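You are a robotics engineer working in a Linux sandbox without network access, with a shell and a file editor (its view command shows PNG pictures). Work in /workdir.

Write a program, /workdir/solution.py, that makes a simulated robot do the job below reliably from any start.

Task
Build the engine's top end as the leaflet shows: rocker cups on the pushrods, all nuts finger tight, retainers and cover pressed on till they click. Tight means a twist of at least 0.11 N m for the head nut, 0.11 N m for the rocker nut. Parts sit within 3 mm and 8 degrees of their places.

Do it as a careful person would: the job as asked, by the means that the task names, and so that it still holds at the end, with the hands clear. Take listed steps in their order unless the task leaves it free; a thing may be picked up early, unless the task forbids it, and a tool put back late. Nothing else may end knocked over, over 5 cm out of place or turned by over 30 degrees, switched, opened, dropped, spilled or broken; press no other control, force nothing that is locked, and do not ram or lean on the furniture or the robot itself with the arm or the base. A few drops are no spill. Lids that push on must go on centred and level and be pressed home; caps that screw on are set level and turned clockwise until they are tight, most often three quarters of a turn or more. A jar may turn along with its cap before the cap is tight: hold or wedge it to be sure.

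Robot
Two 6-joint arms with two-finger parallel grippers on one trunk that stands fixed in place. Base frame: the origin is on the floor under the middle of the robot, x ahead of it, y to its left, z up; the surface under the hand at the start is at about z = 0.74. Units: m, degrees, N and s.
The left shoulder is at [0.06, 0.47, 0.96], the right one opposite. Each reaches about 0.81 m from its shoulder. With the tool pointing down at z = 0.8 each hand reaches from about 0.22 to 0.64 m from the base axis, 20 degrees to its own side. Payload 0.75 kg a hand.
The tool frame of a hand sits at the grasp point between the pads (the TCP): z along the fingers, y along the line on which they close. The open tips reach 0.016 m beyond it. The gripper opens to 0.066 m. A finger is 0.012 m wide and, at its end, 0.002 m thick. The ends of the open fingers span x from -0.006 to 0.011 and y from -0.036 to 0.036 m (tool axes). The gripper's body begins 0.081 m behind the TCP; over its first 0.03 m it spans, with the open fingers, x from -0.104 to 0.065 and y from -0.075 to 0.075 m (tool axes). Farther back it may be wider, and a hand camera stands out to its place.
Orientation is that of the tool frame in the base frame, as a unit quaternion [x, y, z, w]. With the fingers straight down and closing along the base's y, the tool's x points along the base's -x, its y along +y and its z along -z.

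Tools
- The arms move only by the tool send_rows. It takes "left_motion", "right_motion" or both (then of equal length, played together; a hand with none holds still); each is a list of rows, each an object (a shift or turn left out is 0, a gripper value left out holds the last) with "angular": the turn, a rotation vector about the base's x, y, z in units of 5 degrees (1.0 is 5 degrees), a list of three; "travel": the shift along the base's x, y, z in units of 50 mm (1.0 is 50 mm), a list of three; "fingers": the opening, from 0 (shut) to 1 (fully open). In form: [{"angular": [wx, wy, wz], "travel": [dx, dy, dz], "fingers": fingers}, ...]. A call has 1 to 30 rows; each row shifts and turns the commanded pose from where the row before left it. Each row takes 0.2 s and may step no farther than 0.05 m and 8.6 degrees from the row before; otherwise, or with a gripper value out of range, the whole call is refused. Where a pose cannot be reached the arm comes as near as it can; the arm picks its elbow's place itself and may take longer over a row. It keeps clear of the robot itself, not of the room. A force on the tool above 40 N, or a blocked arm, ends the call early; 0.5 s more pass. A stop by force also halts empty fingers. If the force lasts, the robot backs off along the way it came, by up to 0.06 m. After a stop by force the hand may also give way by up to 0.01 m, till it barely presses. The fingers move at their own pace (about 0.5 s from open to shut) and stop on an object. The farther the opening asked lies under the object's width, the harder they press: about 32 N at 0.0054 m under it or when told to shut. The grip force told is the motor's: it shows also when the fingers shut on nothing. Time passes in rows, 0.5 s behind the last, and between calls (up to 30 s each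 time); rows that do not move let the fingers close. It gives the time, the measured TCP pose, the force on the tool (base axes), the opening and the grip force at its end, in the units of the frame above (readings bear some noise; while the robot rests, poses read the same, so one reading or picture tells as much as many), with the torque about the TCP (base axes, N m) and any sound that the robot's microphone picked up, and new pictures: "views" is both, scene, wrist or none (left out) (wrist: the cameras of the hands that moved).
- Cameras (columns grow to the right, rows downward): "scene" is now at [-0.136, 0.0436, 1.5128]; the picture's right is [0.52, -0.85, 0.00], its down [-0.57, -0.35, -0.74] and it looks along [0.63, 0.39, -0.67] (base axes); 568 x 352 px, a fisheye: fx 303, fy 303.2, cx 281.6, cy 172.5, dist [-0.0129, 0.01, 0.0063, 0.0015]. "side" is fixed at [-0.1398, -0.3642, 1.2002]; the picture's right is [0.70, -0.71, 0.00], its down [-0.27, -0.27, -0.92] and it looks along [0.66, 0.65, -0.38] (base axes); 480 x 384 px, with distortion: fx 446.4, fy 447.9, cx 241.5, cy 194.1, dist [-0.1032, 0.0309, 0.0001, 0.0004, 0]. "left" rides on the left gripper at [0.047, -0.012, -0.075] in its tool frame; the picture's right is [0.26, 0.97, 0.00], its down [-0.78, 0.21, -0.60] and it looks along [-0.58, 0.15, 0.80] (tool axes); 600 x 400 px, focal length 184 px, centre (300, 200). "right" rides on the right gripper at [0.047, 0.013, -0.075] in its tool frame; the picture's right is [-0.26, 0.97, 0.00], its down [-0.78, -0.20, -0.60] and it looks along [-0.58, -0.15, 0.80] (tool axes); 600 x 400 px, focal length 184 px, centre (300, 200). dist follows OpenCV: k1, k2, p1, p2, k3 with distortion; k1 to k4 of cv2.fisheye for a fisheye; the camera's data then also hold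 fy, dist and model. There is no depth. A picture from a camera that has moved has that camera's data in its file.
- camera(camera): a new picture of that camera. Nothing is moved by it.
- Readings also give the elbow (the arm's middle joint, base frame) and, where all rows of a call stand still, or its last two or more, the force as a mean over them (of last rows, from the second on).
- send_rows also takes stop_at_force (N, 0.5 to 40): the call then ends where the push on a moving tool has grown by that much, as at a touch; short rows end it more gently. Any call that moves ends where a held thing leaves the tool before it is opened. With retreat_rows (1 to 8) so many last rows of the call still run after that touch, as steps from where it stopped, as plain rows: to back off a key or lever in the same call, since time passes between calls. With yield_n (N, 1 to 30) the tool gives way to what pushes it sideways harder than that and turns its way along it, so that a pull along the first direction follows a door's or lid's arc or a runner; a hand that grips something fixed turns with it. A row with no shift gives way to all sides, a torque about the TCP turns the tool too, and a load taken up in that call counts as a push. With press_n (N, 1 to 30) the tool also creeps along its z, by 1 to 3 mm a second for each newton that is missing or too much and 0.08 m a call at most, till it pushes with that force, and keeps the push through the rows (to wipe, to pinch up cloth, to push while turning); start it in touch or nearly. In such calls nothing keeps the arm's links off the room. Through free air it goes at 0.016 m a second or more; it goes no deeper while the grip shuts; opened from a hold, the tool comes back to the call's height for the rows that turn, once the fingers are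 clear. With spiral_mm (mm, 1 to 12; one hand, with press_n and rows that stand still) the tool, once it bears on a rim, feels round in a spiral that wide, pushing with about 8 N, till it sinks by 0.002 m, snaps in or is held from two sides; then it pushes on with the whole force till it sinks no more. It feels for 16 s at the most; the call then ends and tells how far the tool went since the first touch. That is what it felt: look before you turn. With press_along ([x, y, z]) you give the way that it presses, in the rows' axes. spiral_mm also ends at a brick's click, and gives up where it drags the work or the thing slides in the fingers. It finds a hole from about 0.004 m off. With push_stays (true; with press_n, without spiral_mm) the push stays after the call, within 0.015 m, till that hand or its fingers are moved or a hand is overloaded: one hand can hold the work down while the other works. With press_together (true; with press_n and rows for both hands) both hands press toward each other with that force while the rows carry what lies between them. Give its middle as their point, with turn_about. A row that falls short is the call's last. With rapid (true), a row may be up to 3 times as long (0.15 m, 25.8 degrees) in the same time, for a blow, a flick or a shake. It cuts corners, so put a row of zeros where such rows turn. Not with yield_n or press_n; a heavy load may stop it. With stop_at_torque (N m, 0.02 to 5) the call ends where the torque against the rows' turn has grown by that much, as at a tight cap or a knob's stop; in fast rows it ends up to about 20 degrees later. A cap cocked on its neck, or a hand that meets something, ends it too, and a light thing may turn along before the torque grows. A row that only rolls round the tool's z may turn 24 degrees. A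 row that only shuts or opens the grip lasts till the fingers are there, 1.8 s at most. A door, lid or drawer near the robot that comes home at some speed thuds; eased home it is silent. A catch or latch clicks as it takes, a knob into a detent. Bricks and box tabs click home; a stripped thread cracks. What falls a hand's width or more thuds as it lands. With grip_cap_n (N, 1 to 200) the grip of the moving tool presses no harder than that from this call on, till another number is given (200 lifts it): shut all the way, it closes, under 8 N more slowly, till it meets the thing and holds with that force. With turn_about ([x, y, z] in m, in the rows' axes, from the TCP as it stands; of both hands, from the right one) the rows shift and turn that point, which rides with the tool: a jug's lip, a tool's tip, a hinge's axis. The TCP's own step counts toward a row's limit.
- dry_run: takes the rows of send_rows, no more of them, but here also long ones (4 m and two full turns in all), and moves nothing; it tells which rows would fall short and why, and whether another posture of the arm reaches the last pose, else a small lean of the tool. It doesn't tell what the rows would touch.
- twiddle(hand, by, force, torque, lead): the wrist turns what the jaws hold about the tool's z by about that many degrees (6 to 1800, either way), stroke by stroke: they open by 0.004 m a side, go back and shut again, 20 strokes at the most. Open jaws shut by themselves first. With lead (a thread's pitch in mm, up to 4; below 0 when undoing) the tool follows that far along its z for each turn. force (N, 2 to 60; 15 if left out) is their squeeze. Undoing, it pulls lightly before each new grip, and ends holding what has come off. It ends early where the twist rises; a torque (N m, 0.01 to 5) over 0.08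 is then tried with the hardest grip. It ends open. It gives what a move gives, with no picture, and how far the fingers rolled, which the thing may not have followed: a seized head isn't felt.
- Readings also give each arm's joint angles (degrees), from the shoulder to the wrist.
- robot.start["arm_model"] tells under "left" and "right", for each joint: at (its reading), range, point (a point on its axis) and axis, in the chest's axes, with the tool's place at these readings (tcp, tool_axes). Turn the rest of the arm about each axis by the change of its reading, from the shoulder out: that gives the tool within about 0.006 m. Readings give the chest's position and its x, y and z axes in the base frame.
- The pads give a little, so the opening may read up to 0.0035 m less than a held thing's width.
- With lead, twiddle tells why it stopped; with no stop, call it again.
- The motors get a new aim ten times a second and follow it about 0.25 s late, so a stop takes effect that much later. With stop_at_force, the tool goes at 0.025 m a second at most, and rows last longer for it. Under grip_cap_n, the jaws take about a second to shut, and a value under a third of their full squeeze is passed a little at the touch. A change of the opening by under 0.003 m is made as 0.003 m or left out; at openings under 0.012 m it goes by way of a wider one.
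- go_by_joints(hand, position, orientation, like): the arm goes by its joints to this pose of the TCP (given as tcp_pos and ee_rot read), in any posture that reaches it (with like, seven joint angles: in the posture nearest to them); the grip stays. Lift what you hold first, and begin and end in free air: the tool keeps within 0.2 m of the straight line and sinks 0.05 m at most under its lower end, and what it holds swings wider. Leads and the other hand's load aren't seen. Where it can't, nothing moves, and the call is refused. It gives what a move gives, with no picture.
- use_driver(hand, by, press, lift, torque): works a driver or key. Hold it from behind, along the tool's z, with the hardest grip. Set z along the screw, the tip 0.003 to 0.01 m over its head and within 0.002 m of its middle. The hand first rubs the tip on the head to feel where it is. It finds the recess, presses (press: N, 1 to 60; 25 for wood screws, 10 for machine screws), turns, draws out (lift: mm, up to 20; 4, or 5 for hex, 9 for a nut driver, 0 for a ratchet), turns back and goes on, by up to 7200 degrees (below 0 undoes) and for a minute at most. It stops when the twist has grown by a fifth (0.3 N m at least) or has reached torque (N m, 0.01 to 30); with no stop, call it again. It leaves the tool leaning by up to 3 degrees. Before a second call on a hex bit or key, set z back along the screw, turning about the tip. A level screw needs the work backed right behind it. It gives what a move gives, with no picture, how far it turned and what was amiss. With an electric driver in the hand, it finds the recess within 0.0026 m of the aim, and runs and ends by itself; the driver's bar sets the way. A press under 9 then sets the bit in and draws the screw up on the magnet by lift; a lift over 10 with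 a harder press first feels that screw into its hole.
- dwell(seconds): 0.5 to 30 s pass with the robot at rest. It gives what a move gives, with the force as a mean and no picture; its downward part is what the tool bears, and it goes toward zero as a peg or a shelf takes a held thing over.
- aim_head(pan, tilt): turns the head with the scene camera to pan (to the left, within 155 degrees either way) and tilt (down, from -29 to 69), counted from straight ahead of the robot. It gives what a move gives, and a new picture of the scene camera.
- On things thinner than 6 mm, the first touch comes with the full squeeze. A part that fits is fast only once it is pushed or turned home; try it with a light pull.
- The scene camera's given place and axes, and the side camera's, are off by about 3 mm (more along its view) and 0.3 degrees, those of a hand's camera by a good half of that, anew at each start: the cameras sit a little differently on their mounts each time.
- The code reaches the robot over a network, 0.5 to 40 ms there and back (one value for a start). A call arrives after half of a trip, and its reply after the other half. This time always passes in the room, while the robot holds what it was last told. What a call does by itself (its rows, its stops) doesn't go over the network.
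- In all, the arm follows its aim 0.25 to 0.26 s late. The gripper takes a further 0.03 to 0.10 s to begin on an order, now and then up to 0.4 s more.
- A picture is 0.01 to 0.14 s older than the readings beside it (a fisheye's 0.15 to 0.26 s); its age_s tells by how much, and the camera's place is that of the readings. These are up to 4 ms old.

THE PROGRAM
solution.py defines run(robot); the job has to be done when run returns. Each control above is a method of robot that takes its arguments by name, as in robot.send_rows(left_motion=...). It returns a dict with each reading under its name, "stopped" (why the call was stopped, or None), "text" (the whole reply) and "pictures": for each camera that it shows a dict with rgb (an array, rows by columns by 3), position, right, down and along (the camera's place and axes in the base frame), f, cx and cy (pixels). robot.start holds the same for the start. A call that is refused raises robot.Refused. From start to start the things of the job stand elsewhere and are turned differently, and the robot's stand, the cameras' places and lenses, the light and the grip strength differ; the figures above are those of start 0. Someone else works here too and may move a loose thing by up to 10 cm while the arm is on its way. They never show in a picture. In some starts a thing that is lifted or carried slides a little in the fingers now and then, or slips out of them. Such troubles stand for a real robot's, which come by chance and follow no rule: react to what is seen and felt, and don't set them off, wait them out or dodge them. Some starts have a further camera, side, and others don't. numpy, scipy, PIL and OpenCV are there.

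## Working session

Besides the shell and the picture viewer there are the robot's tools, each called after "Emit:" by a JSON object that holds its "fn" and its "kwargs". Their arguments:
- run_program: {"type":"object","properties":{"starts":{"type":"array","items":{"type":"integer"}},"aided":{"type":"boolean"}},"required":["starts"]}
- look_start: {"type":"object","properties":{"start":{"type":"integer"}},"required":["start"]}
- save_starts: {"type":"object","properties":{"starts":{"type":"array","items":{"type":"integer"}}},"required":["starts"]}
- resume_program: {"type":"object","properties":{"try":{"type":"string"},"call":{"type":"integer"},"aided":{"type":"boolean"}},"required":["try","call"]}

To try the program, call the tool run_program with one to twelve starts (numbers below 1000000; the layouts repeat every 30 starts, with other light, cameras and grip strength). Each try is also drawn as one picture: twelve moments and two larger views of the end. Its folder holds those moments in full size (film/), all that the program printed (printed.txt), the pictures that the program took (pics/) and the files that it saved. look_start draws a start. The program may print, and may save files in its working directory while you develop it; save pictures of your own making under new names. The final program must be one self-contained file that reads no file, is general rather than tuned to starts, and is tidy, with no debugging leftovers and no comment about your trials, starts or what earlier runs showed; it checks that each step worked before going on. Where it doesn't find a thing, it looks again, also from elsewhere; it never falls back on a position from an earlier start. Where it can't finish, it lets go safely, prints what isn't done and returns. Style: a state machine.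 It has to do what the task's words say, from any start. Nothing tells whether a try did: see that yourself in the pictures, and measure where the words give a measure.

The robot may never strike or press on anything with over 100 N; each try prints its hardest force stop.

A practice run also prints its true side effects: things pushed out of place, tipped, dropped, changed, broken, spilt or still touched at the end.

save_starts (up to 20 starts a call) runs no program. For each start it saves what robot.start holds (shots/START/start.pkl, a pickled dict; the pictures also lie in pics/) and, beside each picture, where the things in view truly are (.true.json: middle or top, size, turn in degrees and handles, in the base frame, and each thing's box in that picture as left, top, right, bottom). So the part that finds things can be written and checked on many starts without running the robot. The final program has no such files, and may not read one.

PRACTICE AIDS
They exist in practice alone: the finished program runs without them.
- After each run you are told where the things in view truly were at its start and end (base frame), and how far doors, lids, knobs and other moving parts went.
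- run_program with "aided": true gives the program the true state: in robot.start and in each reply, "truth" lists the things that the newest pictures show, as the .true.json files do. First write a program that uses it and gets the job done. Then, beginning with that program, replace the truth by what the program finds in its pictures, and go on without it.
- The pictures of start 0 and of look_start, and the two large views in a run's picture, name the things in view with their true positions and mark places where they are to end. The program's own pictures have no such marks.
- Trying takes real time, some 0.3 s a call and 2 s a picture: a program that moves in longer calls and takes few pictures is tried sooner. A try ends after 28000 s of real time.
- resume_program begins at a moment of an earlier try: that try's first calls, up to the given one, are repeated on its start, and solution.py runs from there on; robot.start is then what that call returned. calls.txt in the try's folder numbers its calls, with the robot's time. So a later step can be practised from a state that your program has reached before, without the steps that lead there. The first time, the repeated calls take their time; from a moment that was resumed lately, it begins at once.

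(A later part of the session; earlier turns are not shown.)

View /workdir/tmp/m.png

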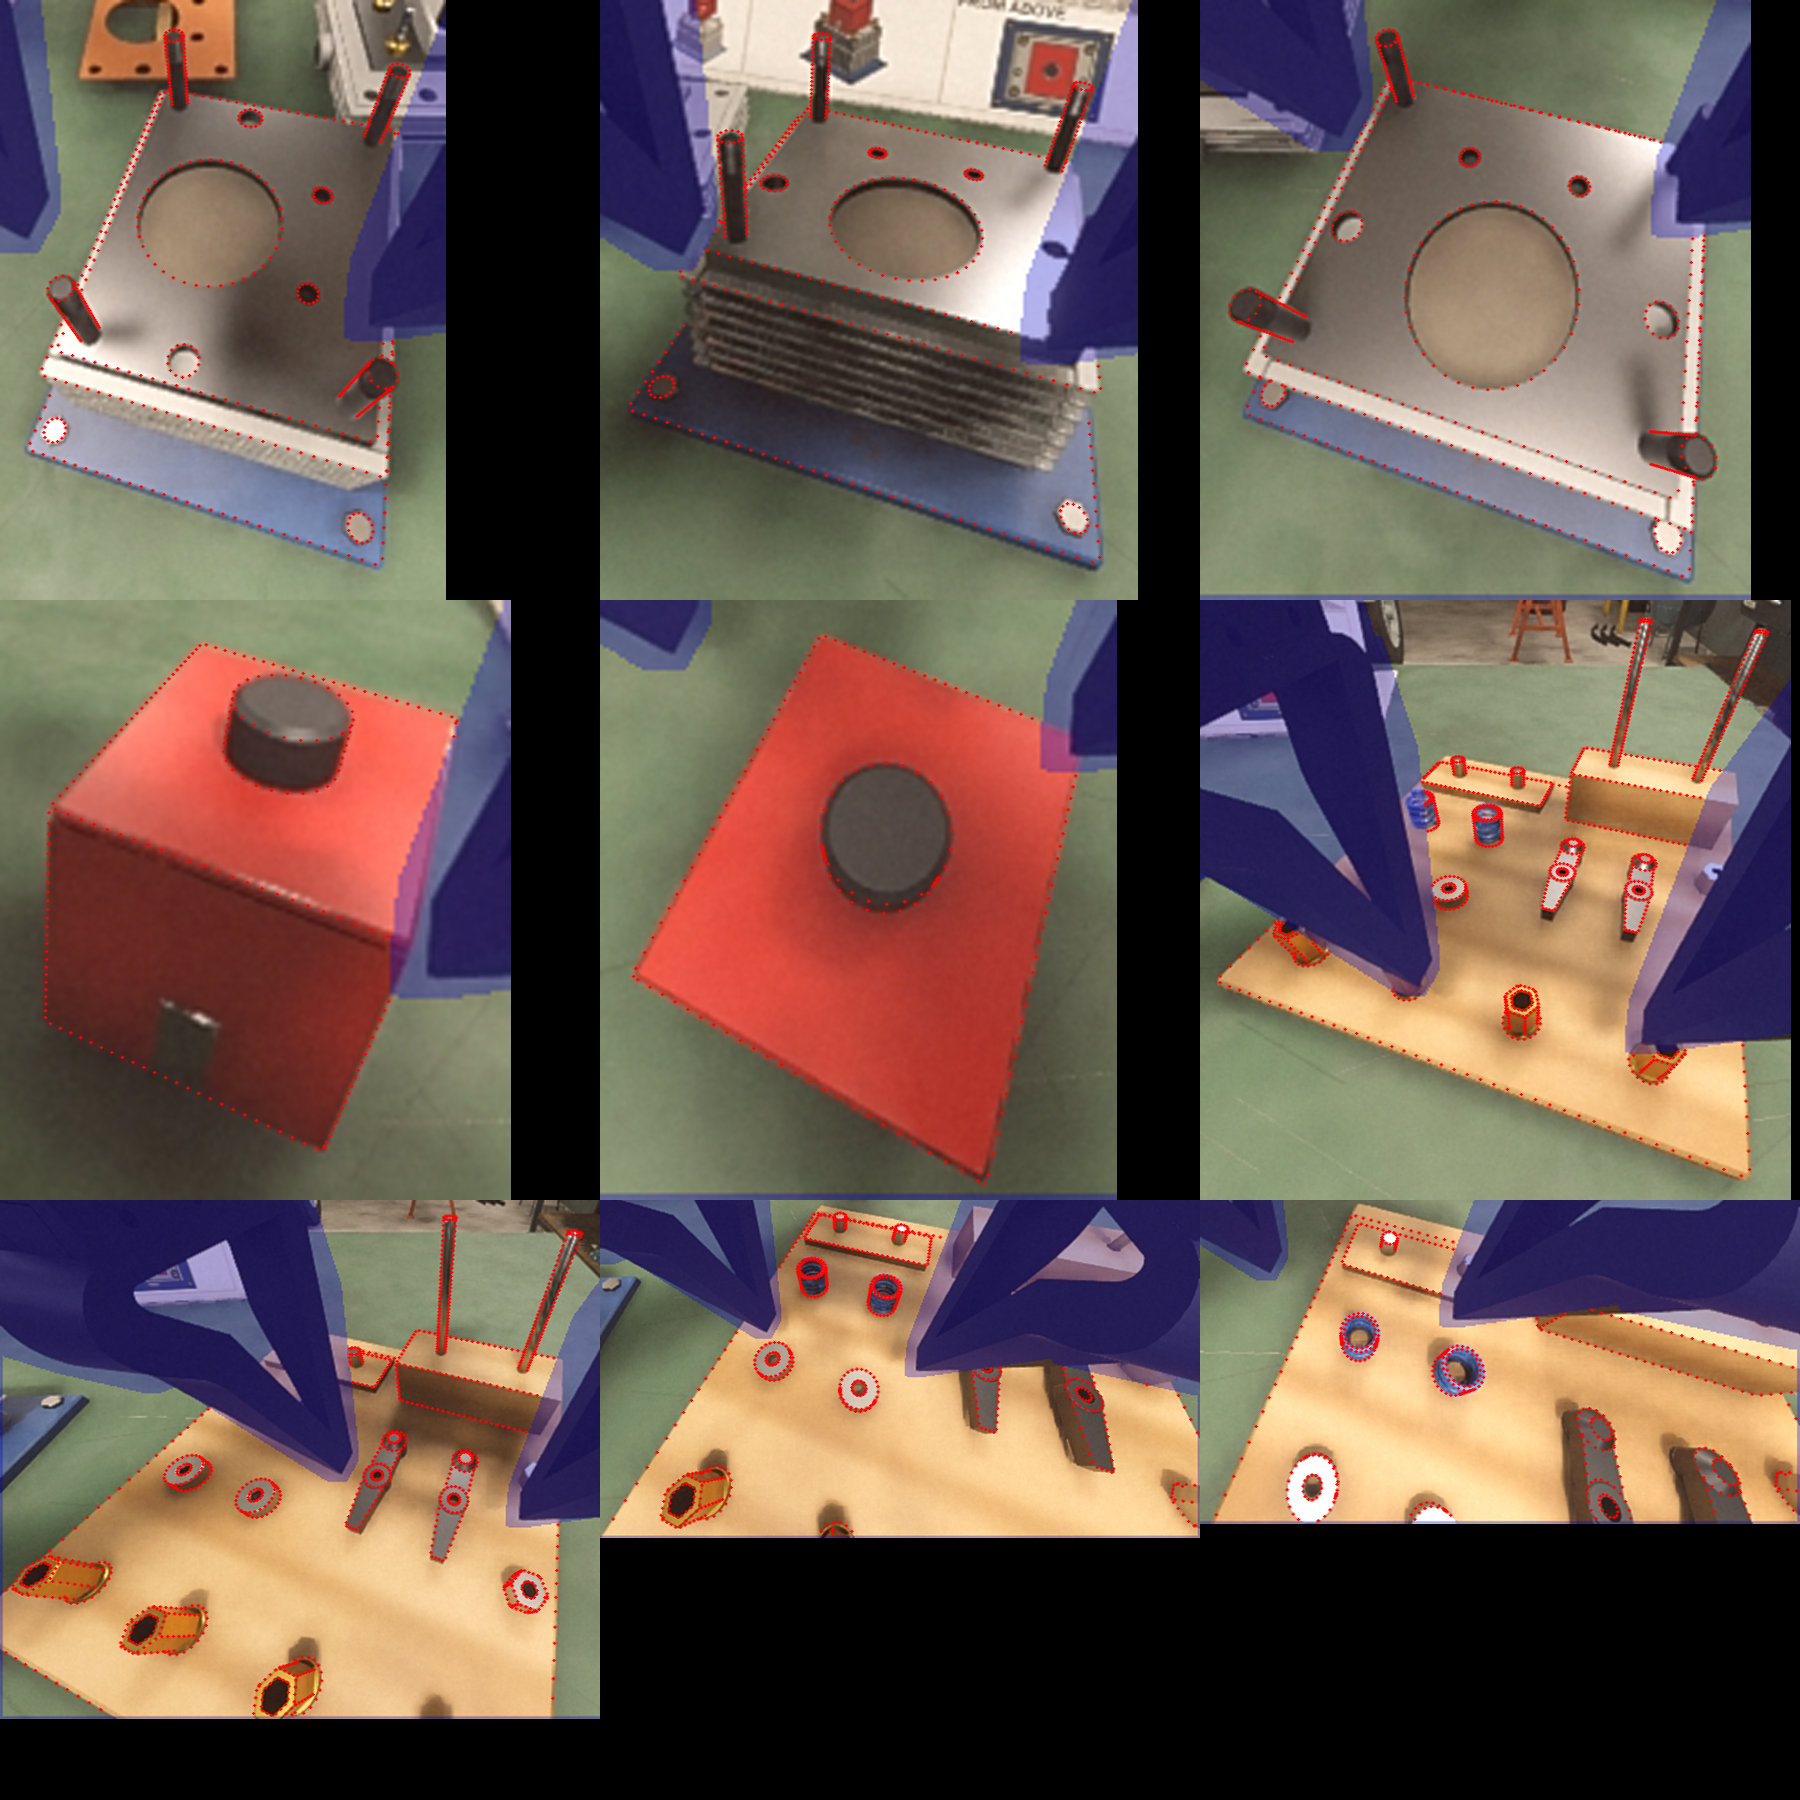

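```bash
cd /workdir; ls; ls dev src runs tmp; cat src/a_math.py src/b_shape.py src/d_vision.py
```

```text
dev
pics
runs
shots
solution.py
src
start0
tmp
dev:
__pycache__
ba1.py
ba2.py
ex.py
g.py
kin.py
mont.py
par.py
plot.py
v.py

runs:
002_start1
004_start0
005_start0
006_start0

src:
a_math.py
b_shape.py
d_vision.py

tmp:
geo.py
m.png
p1.pkl
p2.pkl
import math

import cv2
import numpy as np
from scipy.spatial.transform import Rotation

# ------------------------------------------------------------------ poses (mm, radians)

DEG = math.pi / 180
UP = np.array([0.0, 0.0, 1.0])
norm = np.linalg.norm


def unit(v):
    return np.asarray(v, float) / (norm(v) + 1e-12)


def spin(vector):
    return cv2.Rodrigues(np.asarray(vector, float))[0]


def spin_vector(matrix):
    return Rotation.from_matrix(matrix).as_rotvec()


def frame(origin=(0, 0, 0), axes=np.eye(3)):
    pose = np.eye(4)
    pose[:3, :3], pose[:3, 3] = axes, origin
    return pose


def flat(x=0.0, y=0.0, z=0.0, yaw=0.0):
    return frame((x, y, z), spin((0, 0, yaw)))


def inverse(pose):
    return frame(-pose[:3, :3].T @ pose[:3, 3], pose[:3, :3].T)


def carry(pose, points):
    return np.asarray(points, float) @ pose[:3, :3].T + pose[:3, 3]


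def heading(pose):
    return math.atan2(pose[1, 0], pose[0, 0])


def wrap(angle, period=2 * math.pi):
    return (angle + period / 2) % period - period / 2


def difference(pose, other):
    """The shift and the turn, in the outer frame, that lead from other to pose."""
    return np.r_[pose[:3, 3] - other[:3, 3], spin_vector(pose[:3, :3] @ other[:3, :3].T)]


def nudged(pose, change):
    return frame(pose[:3, 3] + change[:3], spin(change[3:]) @ pose[:3, :3])


def lean(pose):
    return math.acos(min(1.0, max(-1.0, pose[2, 2])))


def slack(shift, turn, about=np.eye(4)):
    """Columns of one-sigma motions of a body: shifts (mm) along and turns (degrees)
    round the axes of the frame `about`, which is given in the body's own frame."""
    axes, origin = about[:3, :3], about[:3, 3]
    columns = [np.r_[axes[:, i] * s, 0, 0, 0] for i, s in enumerate(np.broadcast_to(shift, 3)) if s]
    columns += [np.r_[np.cross(origin, axes[:, i]), axes[:, i]] * t * DEG
                for i, t in enumerate(np.broadcast_to(turn, 3)) if t]
    return np.array(columns).T


def moved(pose, motion):
    """The pose after a small motion given in the body's own frame."""
    half = spin(motion[3:] / 2)
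    return pose @ frame(half @ motion[:3], half @ half)


# ------------------------------------------------------------------ shapes


class Shape:
    """What a camera can see of a thing (edges, outlines of upright cylinders) and the room it fills."""

    def __init__(self):
        self.edges = np.zeros((0, 7))      # point, direction, length
        self.outlines = np.zeros((0, 6))   # point on the axis, radius, side, length
        self.boxes = []                    # pose, half sizes
        self.cylinders = []                # x, y, radius, bottom, top

    def line(self, a, b, step=3.0):
        a, b = np.array(a, float), np.array(b, float)
        length = norm(b - a)
        n = int(length / step + 0.63) or 1
        points = a + np.outer((np.arange(n) + 0.5) / n, b - a)
        self.edges = np.r_[self.edges, np.c_[points, np.tile(np.r_[unit(b - a), length / n], (n, 1))]]
        return self

    def path(self, corners, z, step=3.0):
        for a, b in zip(corners, list(corners[1:]) + [corners[0]]):
            self.line((*a, z), (*b, z), step)
        return self

    def rectangle(self, x0, x1, y0, y1, z, step=3.0):
        return self.path([(x0, y0), (x1, y0), (x1, y1), (x0, y1)], z, step)

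    def ring(self, x, y, z, r, n=14):
        a = (np.arange(n) + 0.5) * 2 * math.pi / n
        c, s = np.cos(a), np.sin(a)
        self.edges = np.r_[self.edges, np.c_[x + r * c, y + r * s, z + 0 * a, -s, c, 0 * a, 0 * a + 2 * math.pi * r / n]]
        return self

    def solid(self, x0, x1, y0, y1, z0, z1):
        self.boxes.append((flat((x0 + x1) / 2, (y0 + y1) / 2, (z0 + z1) / 2), np.array([x1 - x0, y1 - y0, z1 - z0]) / 2))
        return self

    def box(self, x0, x1, y0, y1, z0, z1, step=3.0, foot=True):
        self.solid(x0, x1, y0, y1, z0, z1).rectangle(x0, x1, y0, y1, z1, step)
        if foot:
            self.rectangle(x0, x1, y0, y1, z0, step)
        if z1 - z0 > 12:
            for x in (x0, x1):
                for y in (y0, y1):
                    self.line((x, y, z0), (x, y, z1), step)
        return self

    def rod(self, x, y, r, z0, z1, top=True, foot=False, step=2.0):
        self.cylinders.append((x, y, r, z0, z1))
        n = int((z1 - z0) / step + 0.63) or 1
        for side in (-1, 1):
            rows = [(x, y, z0 + (i + 0.5) * (z1 - z0) / n, r, side, (z1 - z0) / n) for i in range(n)]
            self.outlines = np.r_[self.outlines, rows]
        for z, wanted in ((z1, top), (z0, foot)):
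            if wanted:
                self.ring(x, y, z, r, 12 if r < 5.2 else 24)
        return self

    def add(self, other, pose=np.eye(4), seen=True):
        """Takes in another shape that stands upright at pose."""
        if seen:
            e, o = other.edges, other.outlines
            self.edges = np.r_[self.edges, np.c_[carry(pose, e[:, :3]), e[:, 3:6] @ pose[:3, :3].T, e[:, 6]]]
            self.outlines = np.r_[self.outlines, np.c_[carry(pose, o[:, :3]), o[:, 3:]]]
        self.boxes += [(pose @ p, h) for p, h in other.boxes]
        for x, y, r, z0, z1 in other.cylinders:
            x, y, z = carry(pose, (x, y, z0))
            self.cylinders.append((x, y, r, z, z + z1 - z0))
        return self

    def contour(self, eye):
        """Points, directions and lengths of all edges and outlines, as seen from eye."""
        o = self.outlines
        away = eye[:2] - o[:, :2]
        far = np.maximum(norm(away, axis=1), 1e-6)
        angle = np.arctan2(away[:, 1], away[:, 0]) + o[:, 4] * np.arccos(np.minimum(o[:, 3] / far, 1))
        points = o[:, :3] + o[:, 3:4] * np.c_[np.cos(angle), np.sin(angle), 0 * angle]
        return (np.r_[self.edges[:, :3], points], np.r_[self.edges[:, 3:6], np.tile(UP, (len(o), 1))],
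                np.r_[self.edges[:, 6], o[:, 5] * (far > 1.3 * o[:, 3])])

    def hides(self, eye, points, grow=-0.3):
        """Which of the points lie behind this shape, seen from eye."""
        hidden = np.zeros(len(points), bool)
        for pose, half in self.boxes:
            start = (eye - pose[:3, 3]) @ pose[:3, :3]
            ray = (points - eye) @ pose[:3, :3] + 1e-9
            a, b = (-half - grow - start) / ray, (half + grow - start) / ray
            enter, leave = np.minimum(a, b).max(1), np.maximum(a, b).min(1)
            hidden |= (enter < leave) & (enter < 1) & (leave > 0)
        if self.cylinders:
            x, y, r, z0, z1 = np.array(self.cylinders).T
            ray = (points - eye)[:, :, None] + 1e-9
            dx, dy = eye[0] - x, eye[1] - y
            aa = ray[:, 0] ** 2 + ray[:, 1] ** 2
            bb = (ray[:, 0] * dx + ray[:, 1] * dy) / aa
            root = np.sqrt(np.maximum(bb ** 2 - (dx ** 2 + dy ** 2 - (r + grow) ** 2) / aa, 0))
            a, b = (z0 - grow - eye[2]) / ray[:, 2], (z1 + grow - eye[2]) / ray[:, 2]
            enter, leave = np.maximum(-bb - root, np.minimum(a, b)), np.minimum(-bb + root, np.maximum(a, b))
            hidden |= ((enter < leave) & (enter < 1) & (leave > 0)).any(1)
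        return hidden

    def distance(self, points):
        """How far each point is from the shape; below zero inside it."""
        best = np.full(len(points), 1e6)
        for pose, half in self.boxes:
            d = abs((points - pose[:3, 3]) @ pose[:3, :3]) - half
            best = np.minimum(best, norm(np.maximum(d, 0), axis=1) + np.minimum(d.max(1), 0))
        for x, y, r, z0, z1 in self.cylinders:
            d = np.c_[np.hypot(points[:, 0] - x, points[:, 1] - y) - r, abs(points[:, 2] - (z0 + z1) / 2) - (z1 - z0) / 2]
            best = np.minimum(best, norm(np.maximum(d, 0), axis=1) + np.minimum(d.max(1), 0))
        return best


# ------------------------------------------------------------------ seeing


def sample(image, where):
    """Values of an image at an array of (column, row) places."""
    grid = np.ascontiguousarray(where, np.float32).reshape(len(where), -1, 2)
    values = cv2.remap(image, grid, None, cv2.INTER_LINEAR, borderMode=cv2.BORDER_CONSTANT)
    return values.reshape(where.shape[:-1] + image.shape[2:])


class Fit:
    """Where a shape was found: its pose in the camera's frame, and how well it fits."""

    def __init__(self, pose, offset, spread, support, length):
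        self.pose = pose
        self.offset = offset      # from the guess, in sigmas
        self.spread = spread      # covariance of the pose, in the shape's own frame
        self.support = support    # share of the visible outline that the picture bears out
        self.length = length      # of the visible outline, in pixels


class Picture:
    def __init__(self, data):
        self.rgb = np.asarray(data["rgb"])
        self.focal = np.array([data["f"], data.get("fy", data["f"])], float)
        self.centre = np.array([data["cx"], data["cy"]], float) - 0.5
        self.fisheye = np.array(data["dist"], float) if data.get("model") == "fisheye" else None
        axes = Rotation.from_matrix(np.array([data["right"], data["down"], data["along"]]).T).as_matrix()
        self.pose = frame(np.array(data["position"]) * 1000, axes)
        self.free = np.zeros(self.rgb.shape[:2], np.uint8)
        self.free[2:-2, 2:-2] = 1
        self.colour = cv2.GaussianBlur(self.rgb.astype(np.float32), (0, 0), 0.6)
        self.du = cv2.Scharr(self.colour, cv2.CV_32F, 1, 0, scale=1 / 32)
        self.dv = cv2.Scharr(self.colour, cv2.CV_32F, 0, 1, scale=1 / 32)
        uu, vv, uv = (self.du ** 2).sum(2), (self.dv ** 2).sum(2), (self.du * self.dv).sum(2)
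        self.faint = max(3.0, 2.5 * float(np.sqrt(np.percentile(uu + vv, 40))))
        self.grain = np.dstack([uu - vv, 2 * uv]) / (uu + vv + 4 * self.faint ** 2)[..., None]

    def project(self, points):
        z = np.maximum(points[..., 2:], 1.0)
        xy = points[..., :2] / z
        if self.fisheye is not None:
            r = np.maximum(norm(xy, axis=-1, keepdims=True), 1e-9)
            t = np.arctan(r)
            xy = xy / r * t * np.polyval(np.r_[self.fisheye[::-1], 1], t * t)
        return xy * self.focal + self.centre

    def is_free(self, pixels):
        return sample(self.free, np.round(pixels)[:, None])[:, 0] > 0

    def outline(self, shape, pose, screens=()):
        """The visible contour points of a shape at pose: their places, their directions, and their pixel lengths."""
        eye = inverse(pose)[:3, 3]
        points, directions, lengths = shape.contour(eye)
        seen = carry(pose, points)
        pixels = self.project(seen)
        keep = np.flatnonzero((seen[:, 2] > 15) & (lengths > 0) & self.is_free(pixels))
        if len(keep):
            keep = keep[~shape.hides(eye, points[keep])]
        for screen, place in screens:
            back = inverse(place)
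            keep = keep[~screen.hides(back[:3, 3], carry(back, seen[keep]), 0.8)]
        ahead = self.project(carry(pose, points[keep] + directions[keep] * 0.1))
        return points[keep], directions[keep], norm(ahead - pixels[keep], axis=1) * 10 * lengths[keep]

    def linearise(self, pose, points, directions, motions):
        """Pixels, normals there, and how the pixels move with each of the motions."""
        pixels = self.project(carry(pose, points))
        along = self.project(carry(pose, points + directions * 0.1)) - pixels
        normals = along[:, ::-1] * (1, -1) / (norm(along, axis=1, keepdims=True) + 1e-9)
        flow = [(self.project(carry(pose, points + 1e-3 * (m[:3] + np.cross(m[3:], points)))) - pixels) * 1e3 for m in motions.T]
        return pixels, normals, np.stack(flow, 2)

    def nearest_edges(self, pixels, normals, reach):
        """For each pixel: how far along its normal the likeliest edge lies, and how clear that is (0 to 1)."""
        steps = np.arange(-reach - 0.5, reach + 0.6, 0.5)
        where = pixels[:, None] + steps[:, None] * normals[:, None]
        du, dv = sample(self.du, where), sample(self.dv, where)
        nu, nv = normals[:, 0, None, None], normals[:, 1, None, None]
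        across, along = norm(du * nu + dv * nv, axis=2), norm(du * nv - dv * nu, axis=2)
        before, here, after = across[:, :-2], across[:, 1:-1], across[:, 2:]
        clear = np.maximum(here ** 2 - 3 * along[:, 1:-1] ** 2, 0) / (here ** 2 + 2 * self.faint ** 2)
        clear *= (here >= before) & (here > after)
        place = steps[1:-1] + np.clip(0.25 * (after - before) / (2 * here - before - after + 1e-6), -0.25, 0.25)
        best = (clear * here ** 0.3 * np.exp(-(place / reach) ** 2)).argmax(1)
        rows = np.arange(len(pixels))
        return place[rows, best], clear[rows, best]

    def refine(self, shape, guess, motions, offset, screens=(), reaches=(3.0, 2.5, 2.0, 1.5)):
        """Draws the shape on to the edges near it."""
        for i, reach in enumerate(reaches):
            pose = moved(guess, motions @ offset)
            if i % 2 == 0:
                points, directions, lengths = self.outline(shape, pose, screens)
                if len(points) < 6:
                    return Fit(pose, offset, motions @ motions.T, 0.0, 0.0)
                share = np.minimum(lengths, 4.0)
            pixels, normals, flow = self.linearise(pose, points, directions, motions)
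            slope = np.einsum("ni,nik->nk", normals, flow)
            gap, clear = self.nearest_edges(pixels, normals, reach)
            step = np.zeros(len(offset))
            for width in (0.7 * reach, 0.45 * reach, 0.35 * reach):
                weight = share * clear / (1 + ((gap - slope @ step) / width) ** 2) ** 2
                sureness = (slope.T * weight) @ slope + np.eye(len(offset))
                step = np.linalg.solve(sureness, slope.T @ (weight * gap) - offset)
            offset = offset + step
        support = share @ (np.minimum(1.5 * clear, 1) * np.exp(-(gap - slope @ step) ** 2)) / share.sum()
        return Fit(moved(guess, motions @ offset), offset, motions @ np.linalg.inv(sureness) @ motions.T, support, share.sum())

    def candidates(self, shape, guess, motions, screens, count):
        """Offsets, within three sigma of the guess, at which the shape's outline runs with the picture's edges."""
        points, directions, lengths = self.outline(shape, guess, screens)
        if len(points) < 6:
            return []
        pick = np.linspace(0, len(points) - 1, min(len(points), 260)).astype(int)
        share = np.minimum(lengths[pick], 4.0)
        share /= share.sum()
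        pixels, normals, flow = self.linearise(guess, points[pick], directions[pick], motions)
        doubled = np.c_[normals[:, 0] ** 2 - normals[:, 1] ** 2, 2 * normals[:, 0] * normals[:, 1]] * share[:, None]
        slope = np.einsum("ni,nik->nk", normals, flow)
        sizes, ways = np.linalg.eigh((slope.T * share) @ slope)
        sizes, ways = np.sqrt(np.maximum(sizes[::-1], 1e-9)), ways[:, ::-1]
        grain = cv2.GaussianBlur(self.grain * self.free[..., None], (0, 0), 0.8)
        beam = np.zeros((1, len(sizes)))
        for i in np.flatnonzero(sizes > 0.4):
            n = min(int(3 * sizes[i] / 1.2), 24)
            steps = np.linspace(-3, 3, 2 * n + 1) if n else np.zeros(1)
            beam = (beam[:, None] + steps[:, None] * ways[:, i]).reshape(-1, len(sizes))
            beam = beam[norm(beam, axis=1) < 3.8]
            if i:
                where = pixels + np.einsum("nik,bk->bni", flow, beam, optimize=True)
                score = (sample(grain, where) * doubled).sum((1, 2)) - 0.003 * (beam ** 2).sum(1)
                beam = beam[np.argsort(-score)[:150]]
        chosen = []
        for offset in beam:
            if len(chosen) < count and all(norm((offset - c) @ ways * sizes) > 2.2 for c in chosen):
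                chosen.append(offset)
        return chosen

    def fit(self, shape, guess, motions, screens=(), count=4):
        """The best pose of a shape near a guess; motions are the one-sigma ways in which the guess may be wrong."""
        offsets = [np.zeros(motions.shape[1])] + self.candidates(shape, guess, motions, screens, count)
        fits = [self.refine(shape, guess, motions, offset, screens) for offset in offsets]
        best = max(fits, key=lambda f: f.support - 0.003 * f.offset @ f.offset)
        return self.refine(shape, guess, motions, best.offset, screens, (2.0, 1.5))
```

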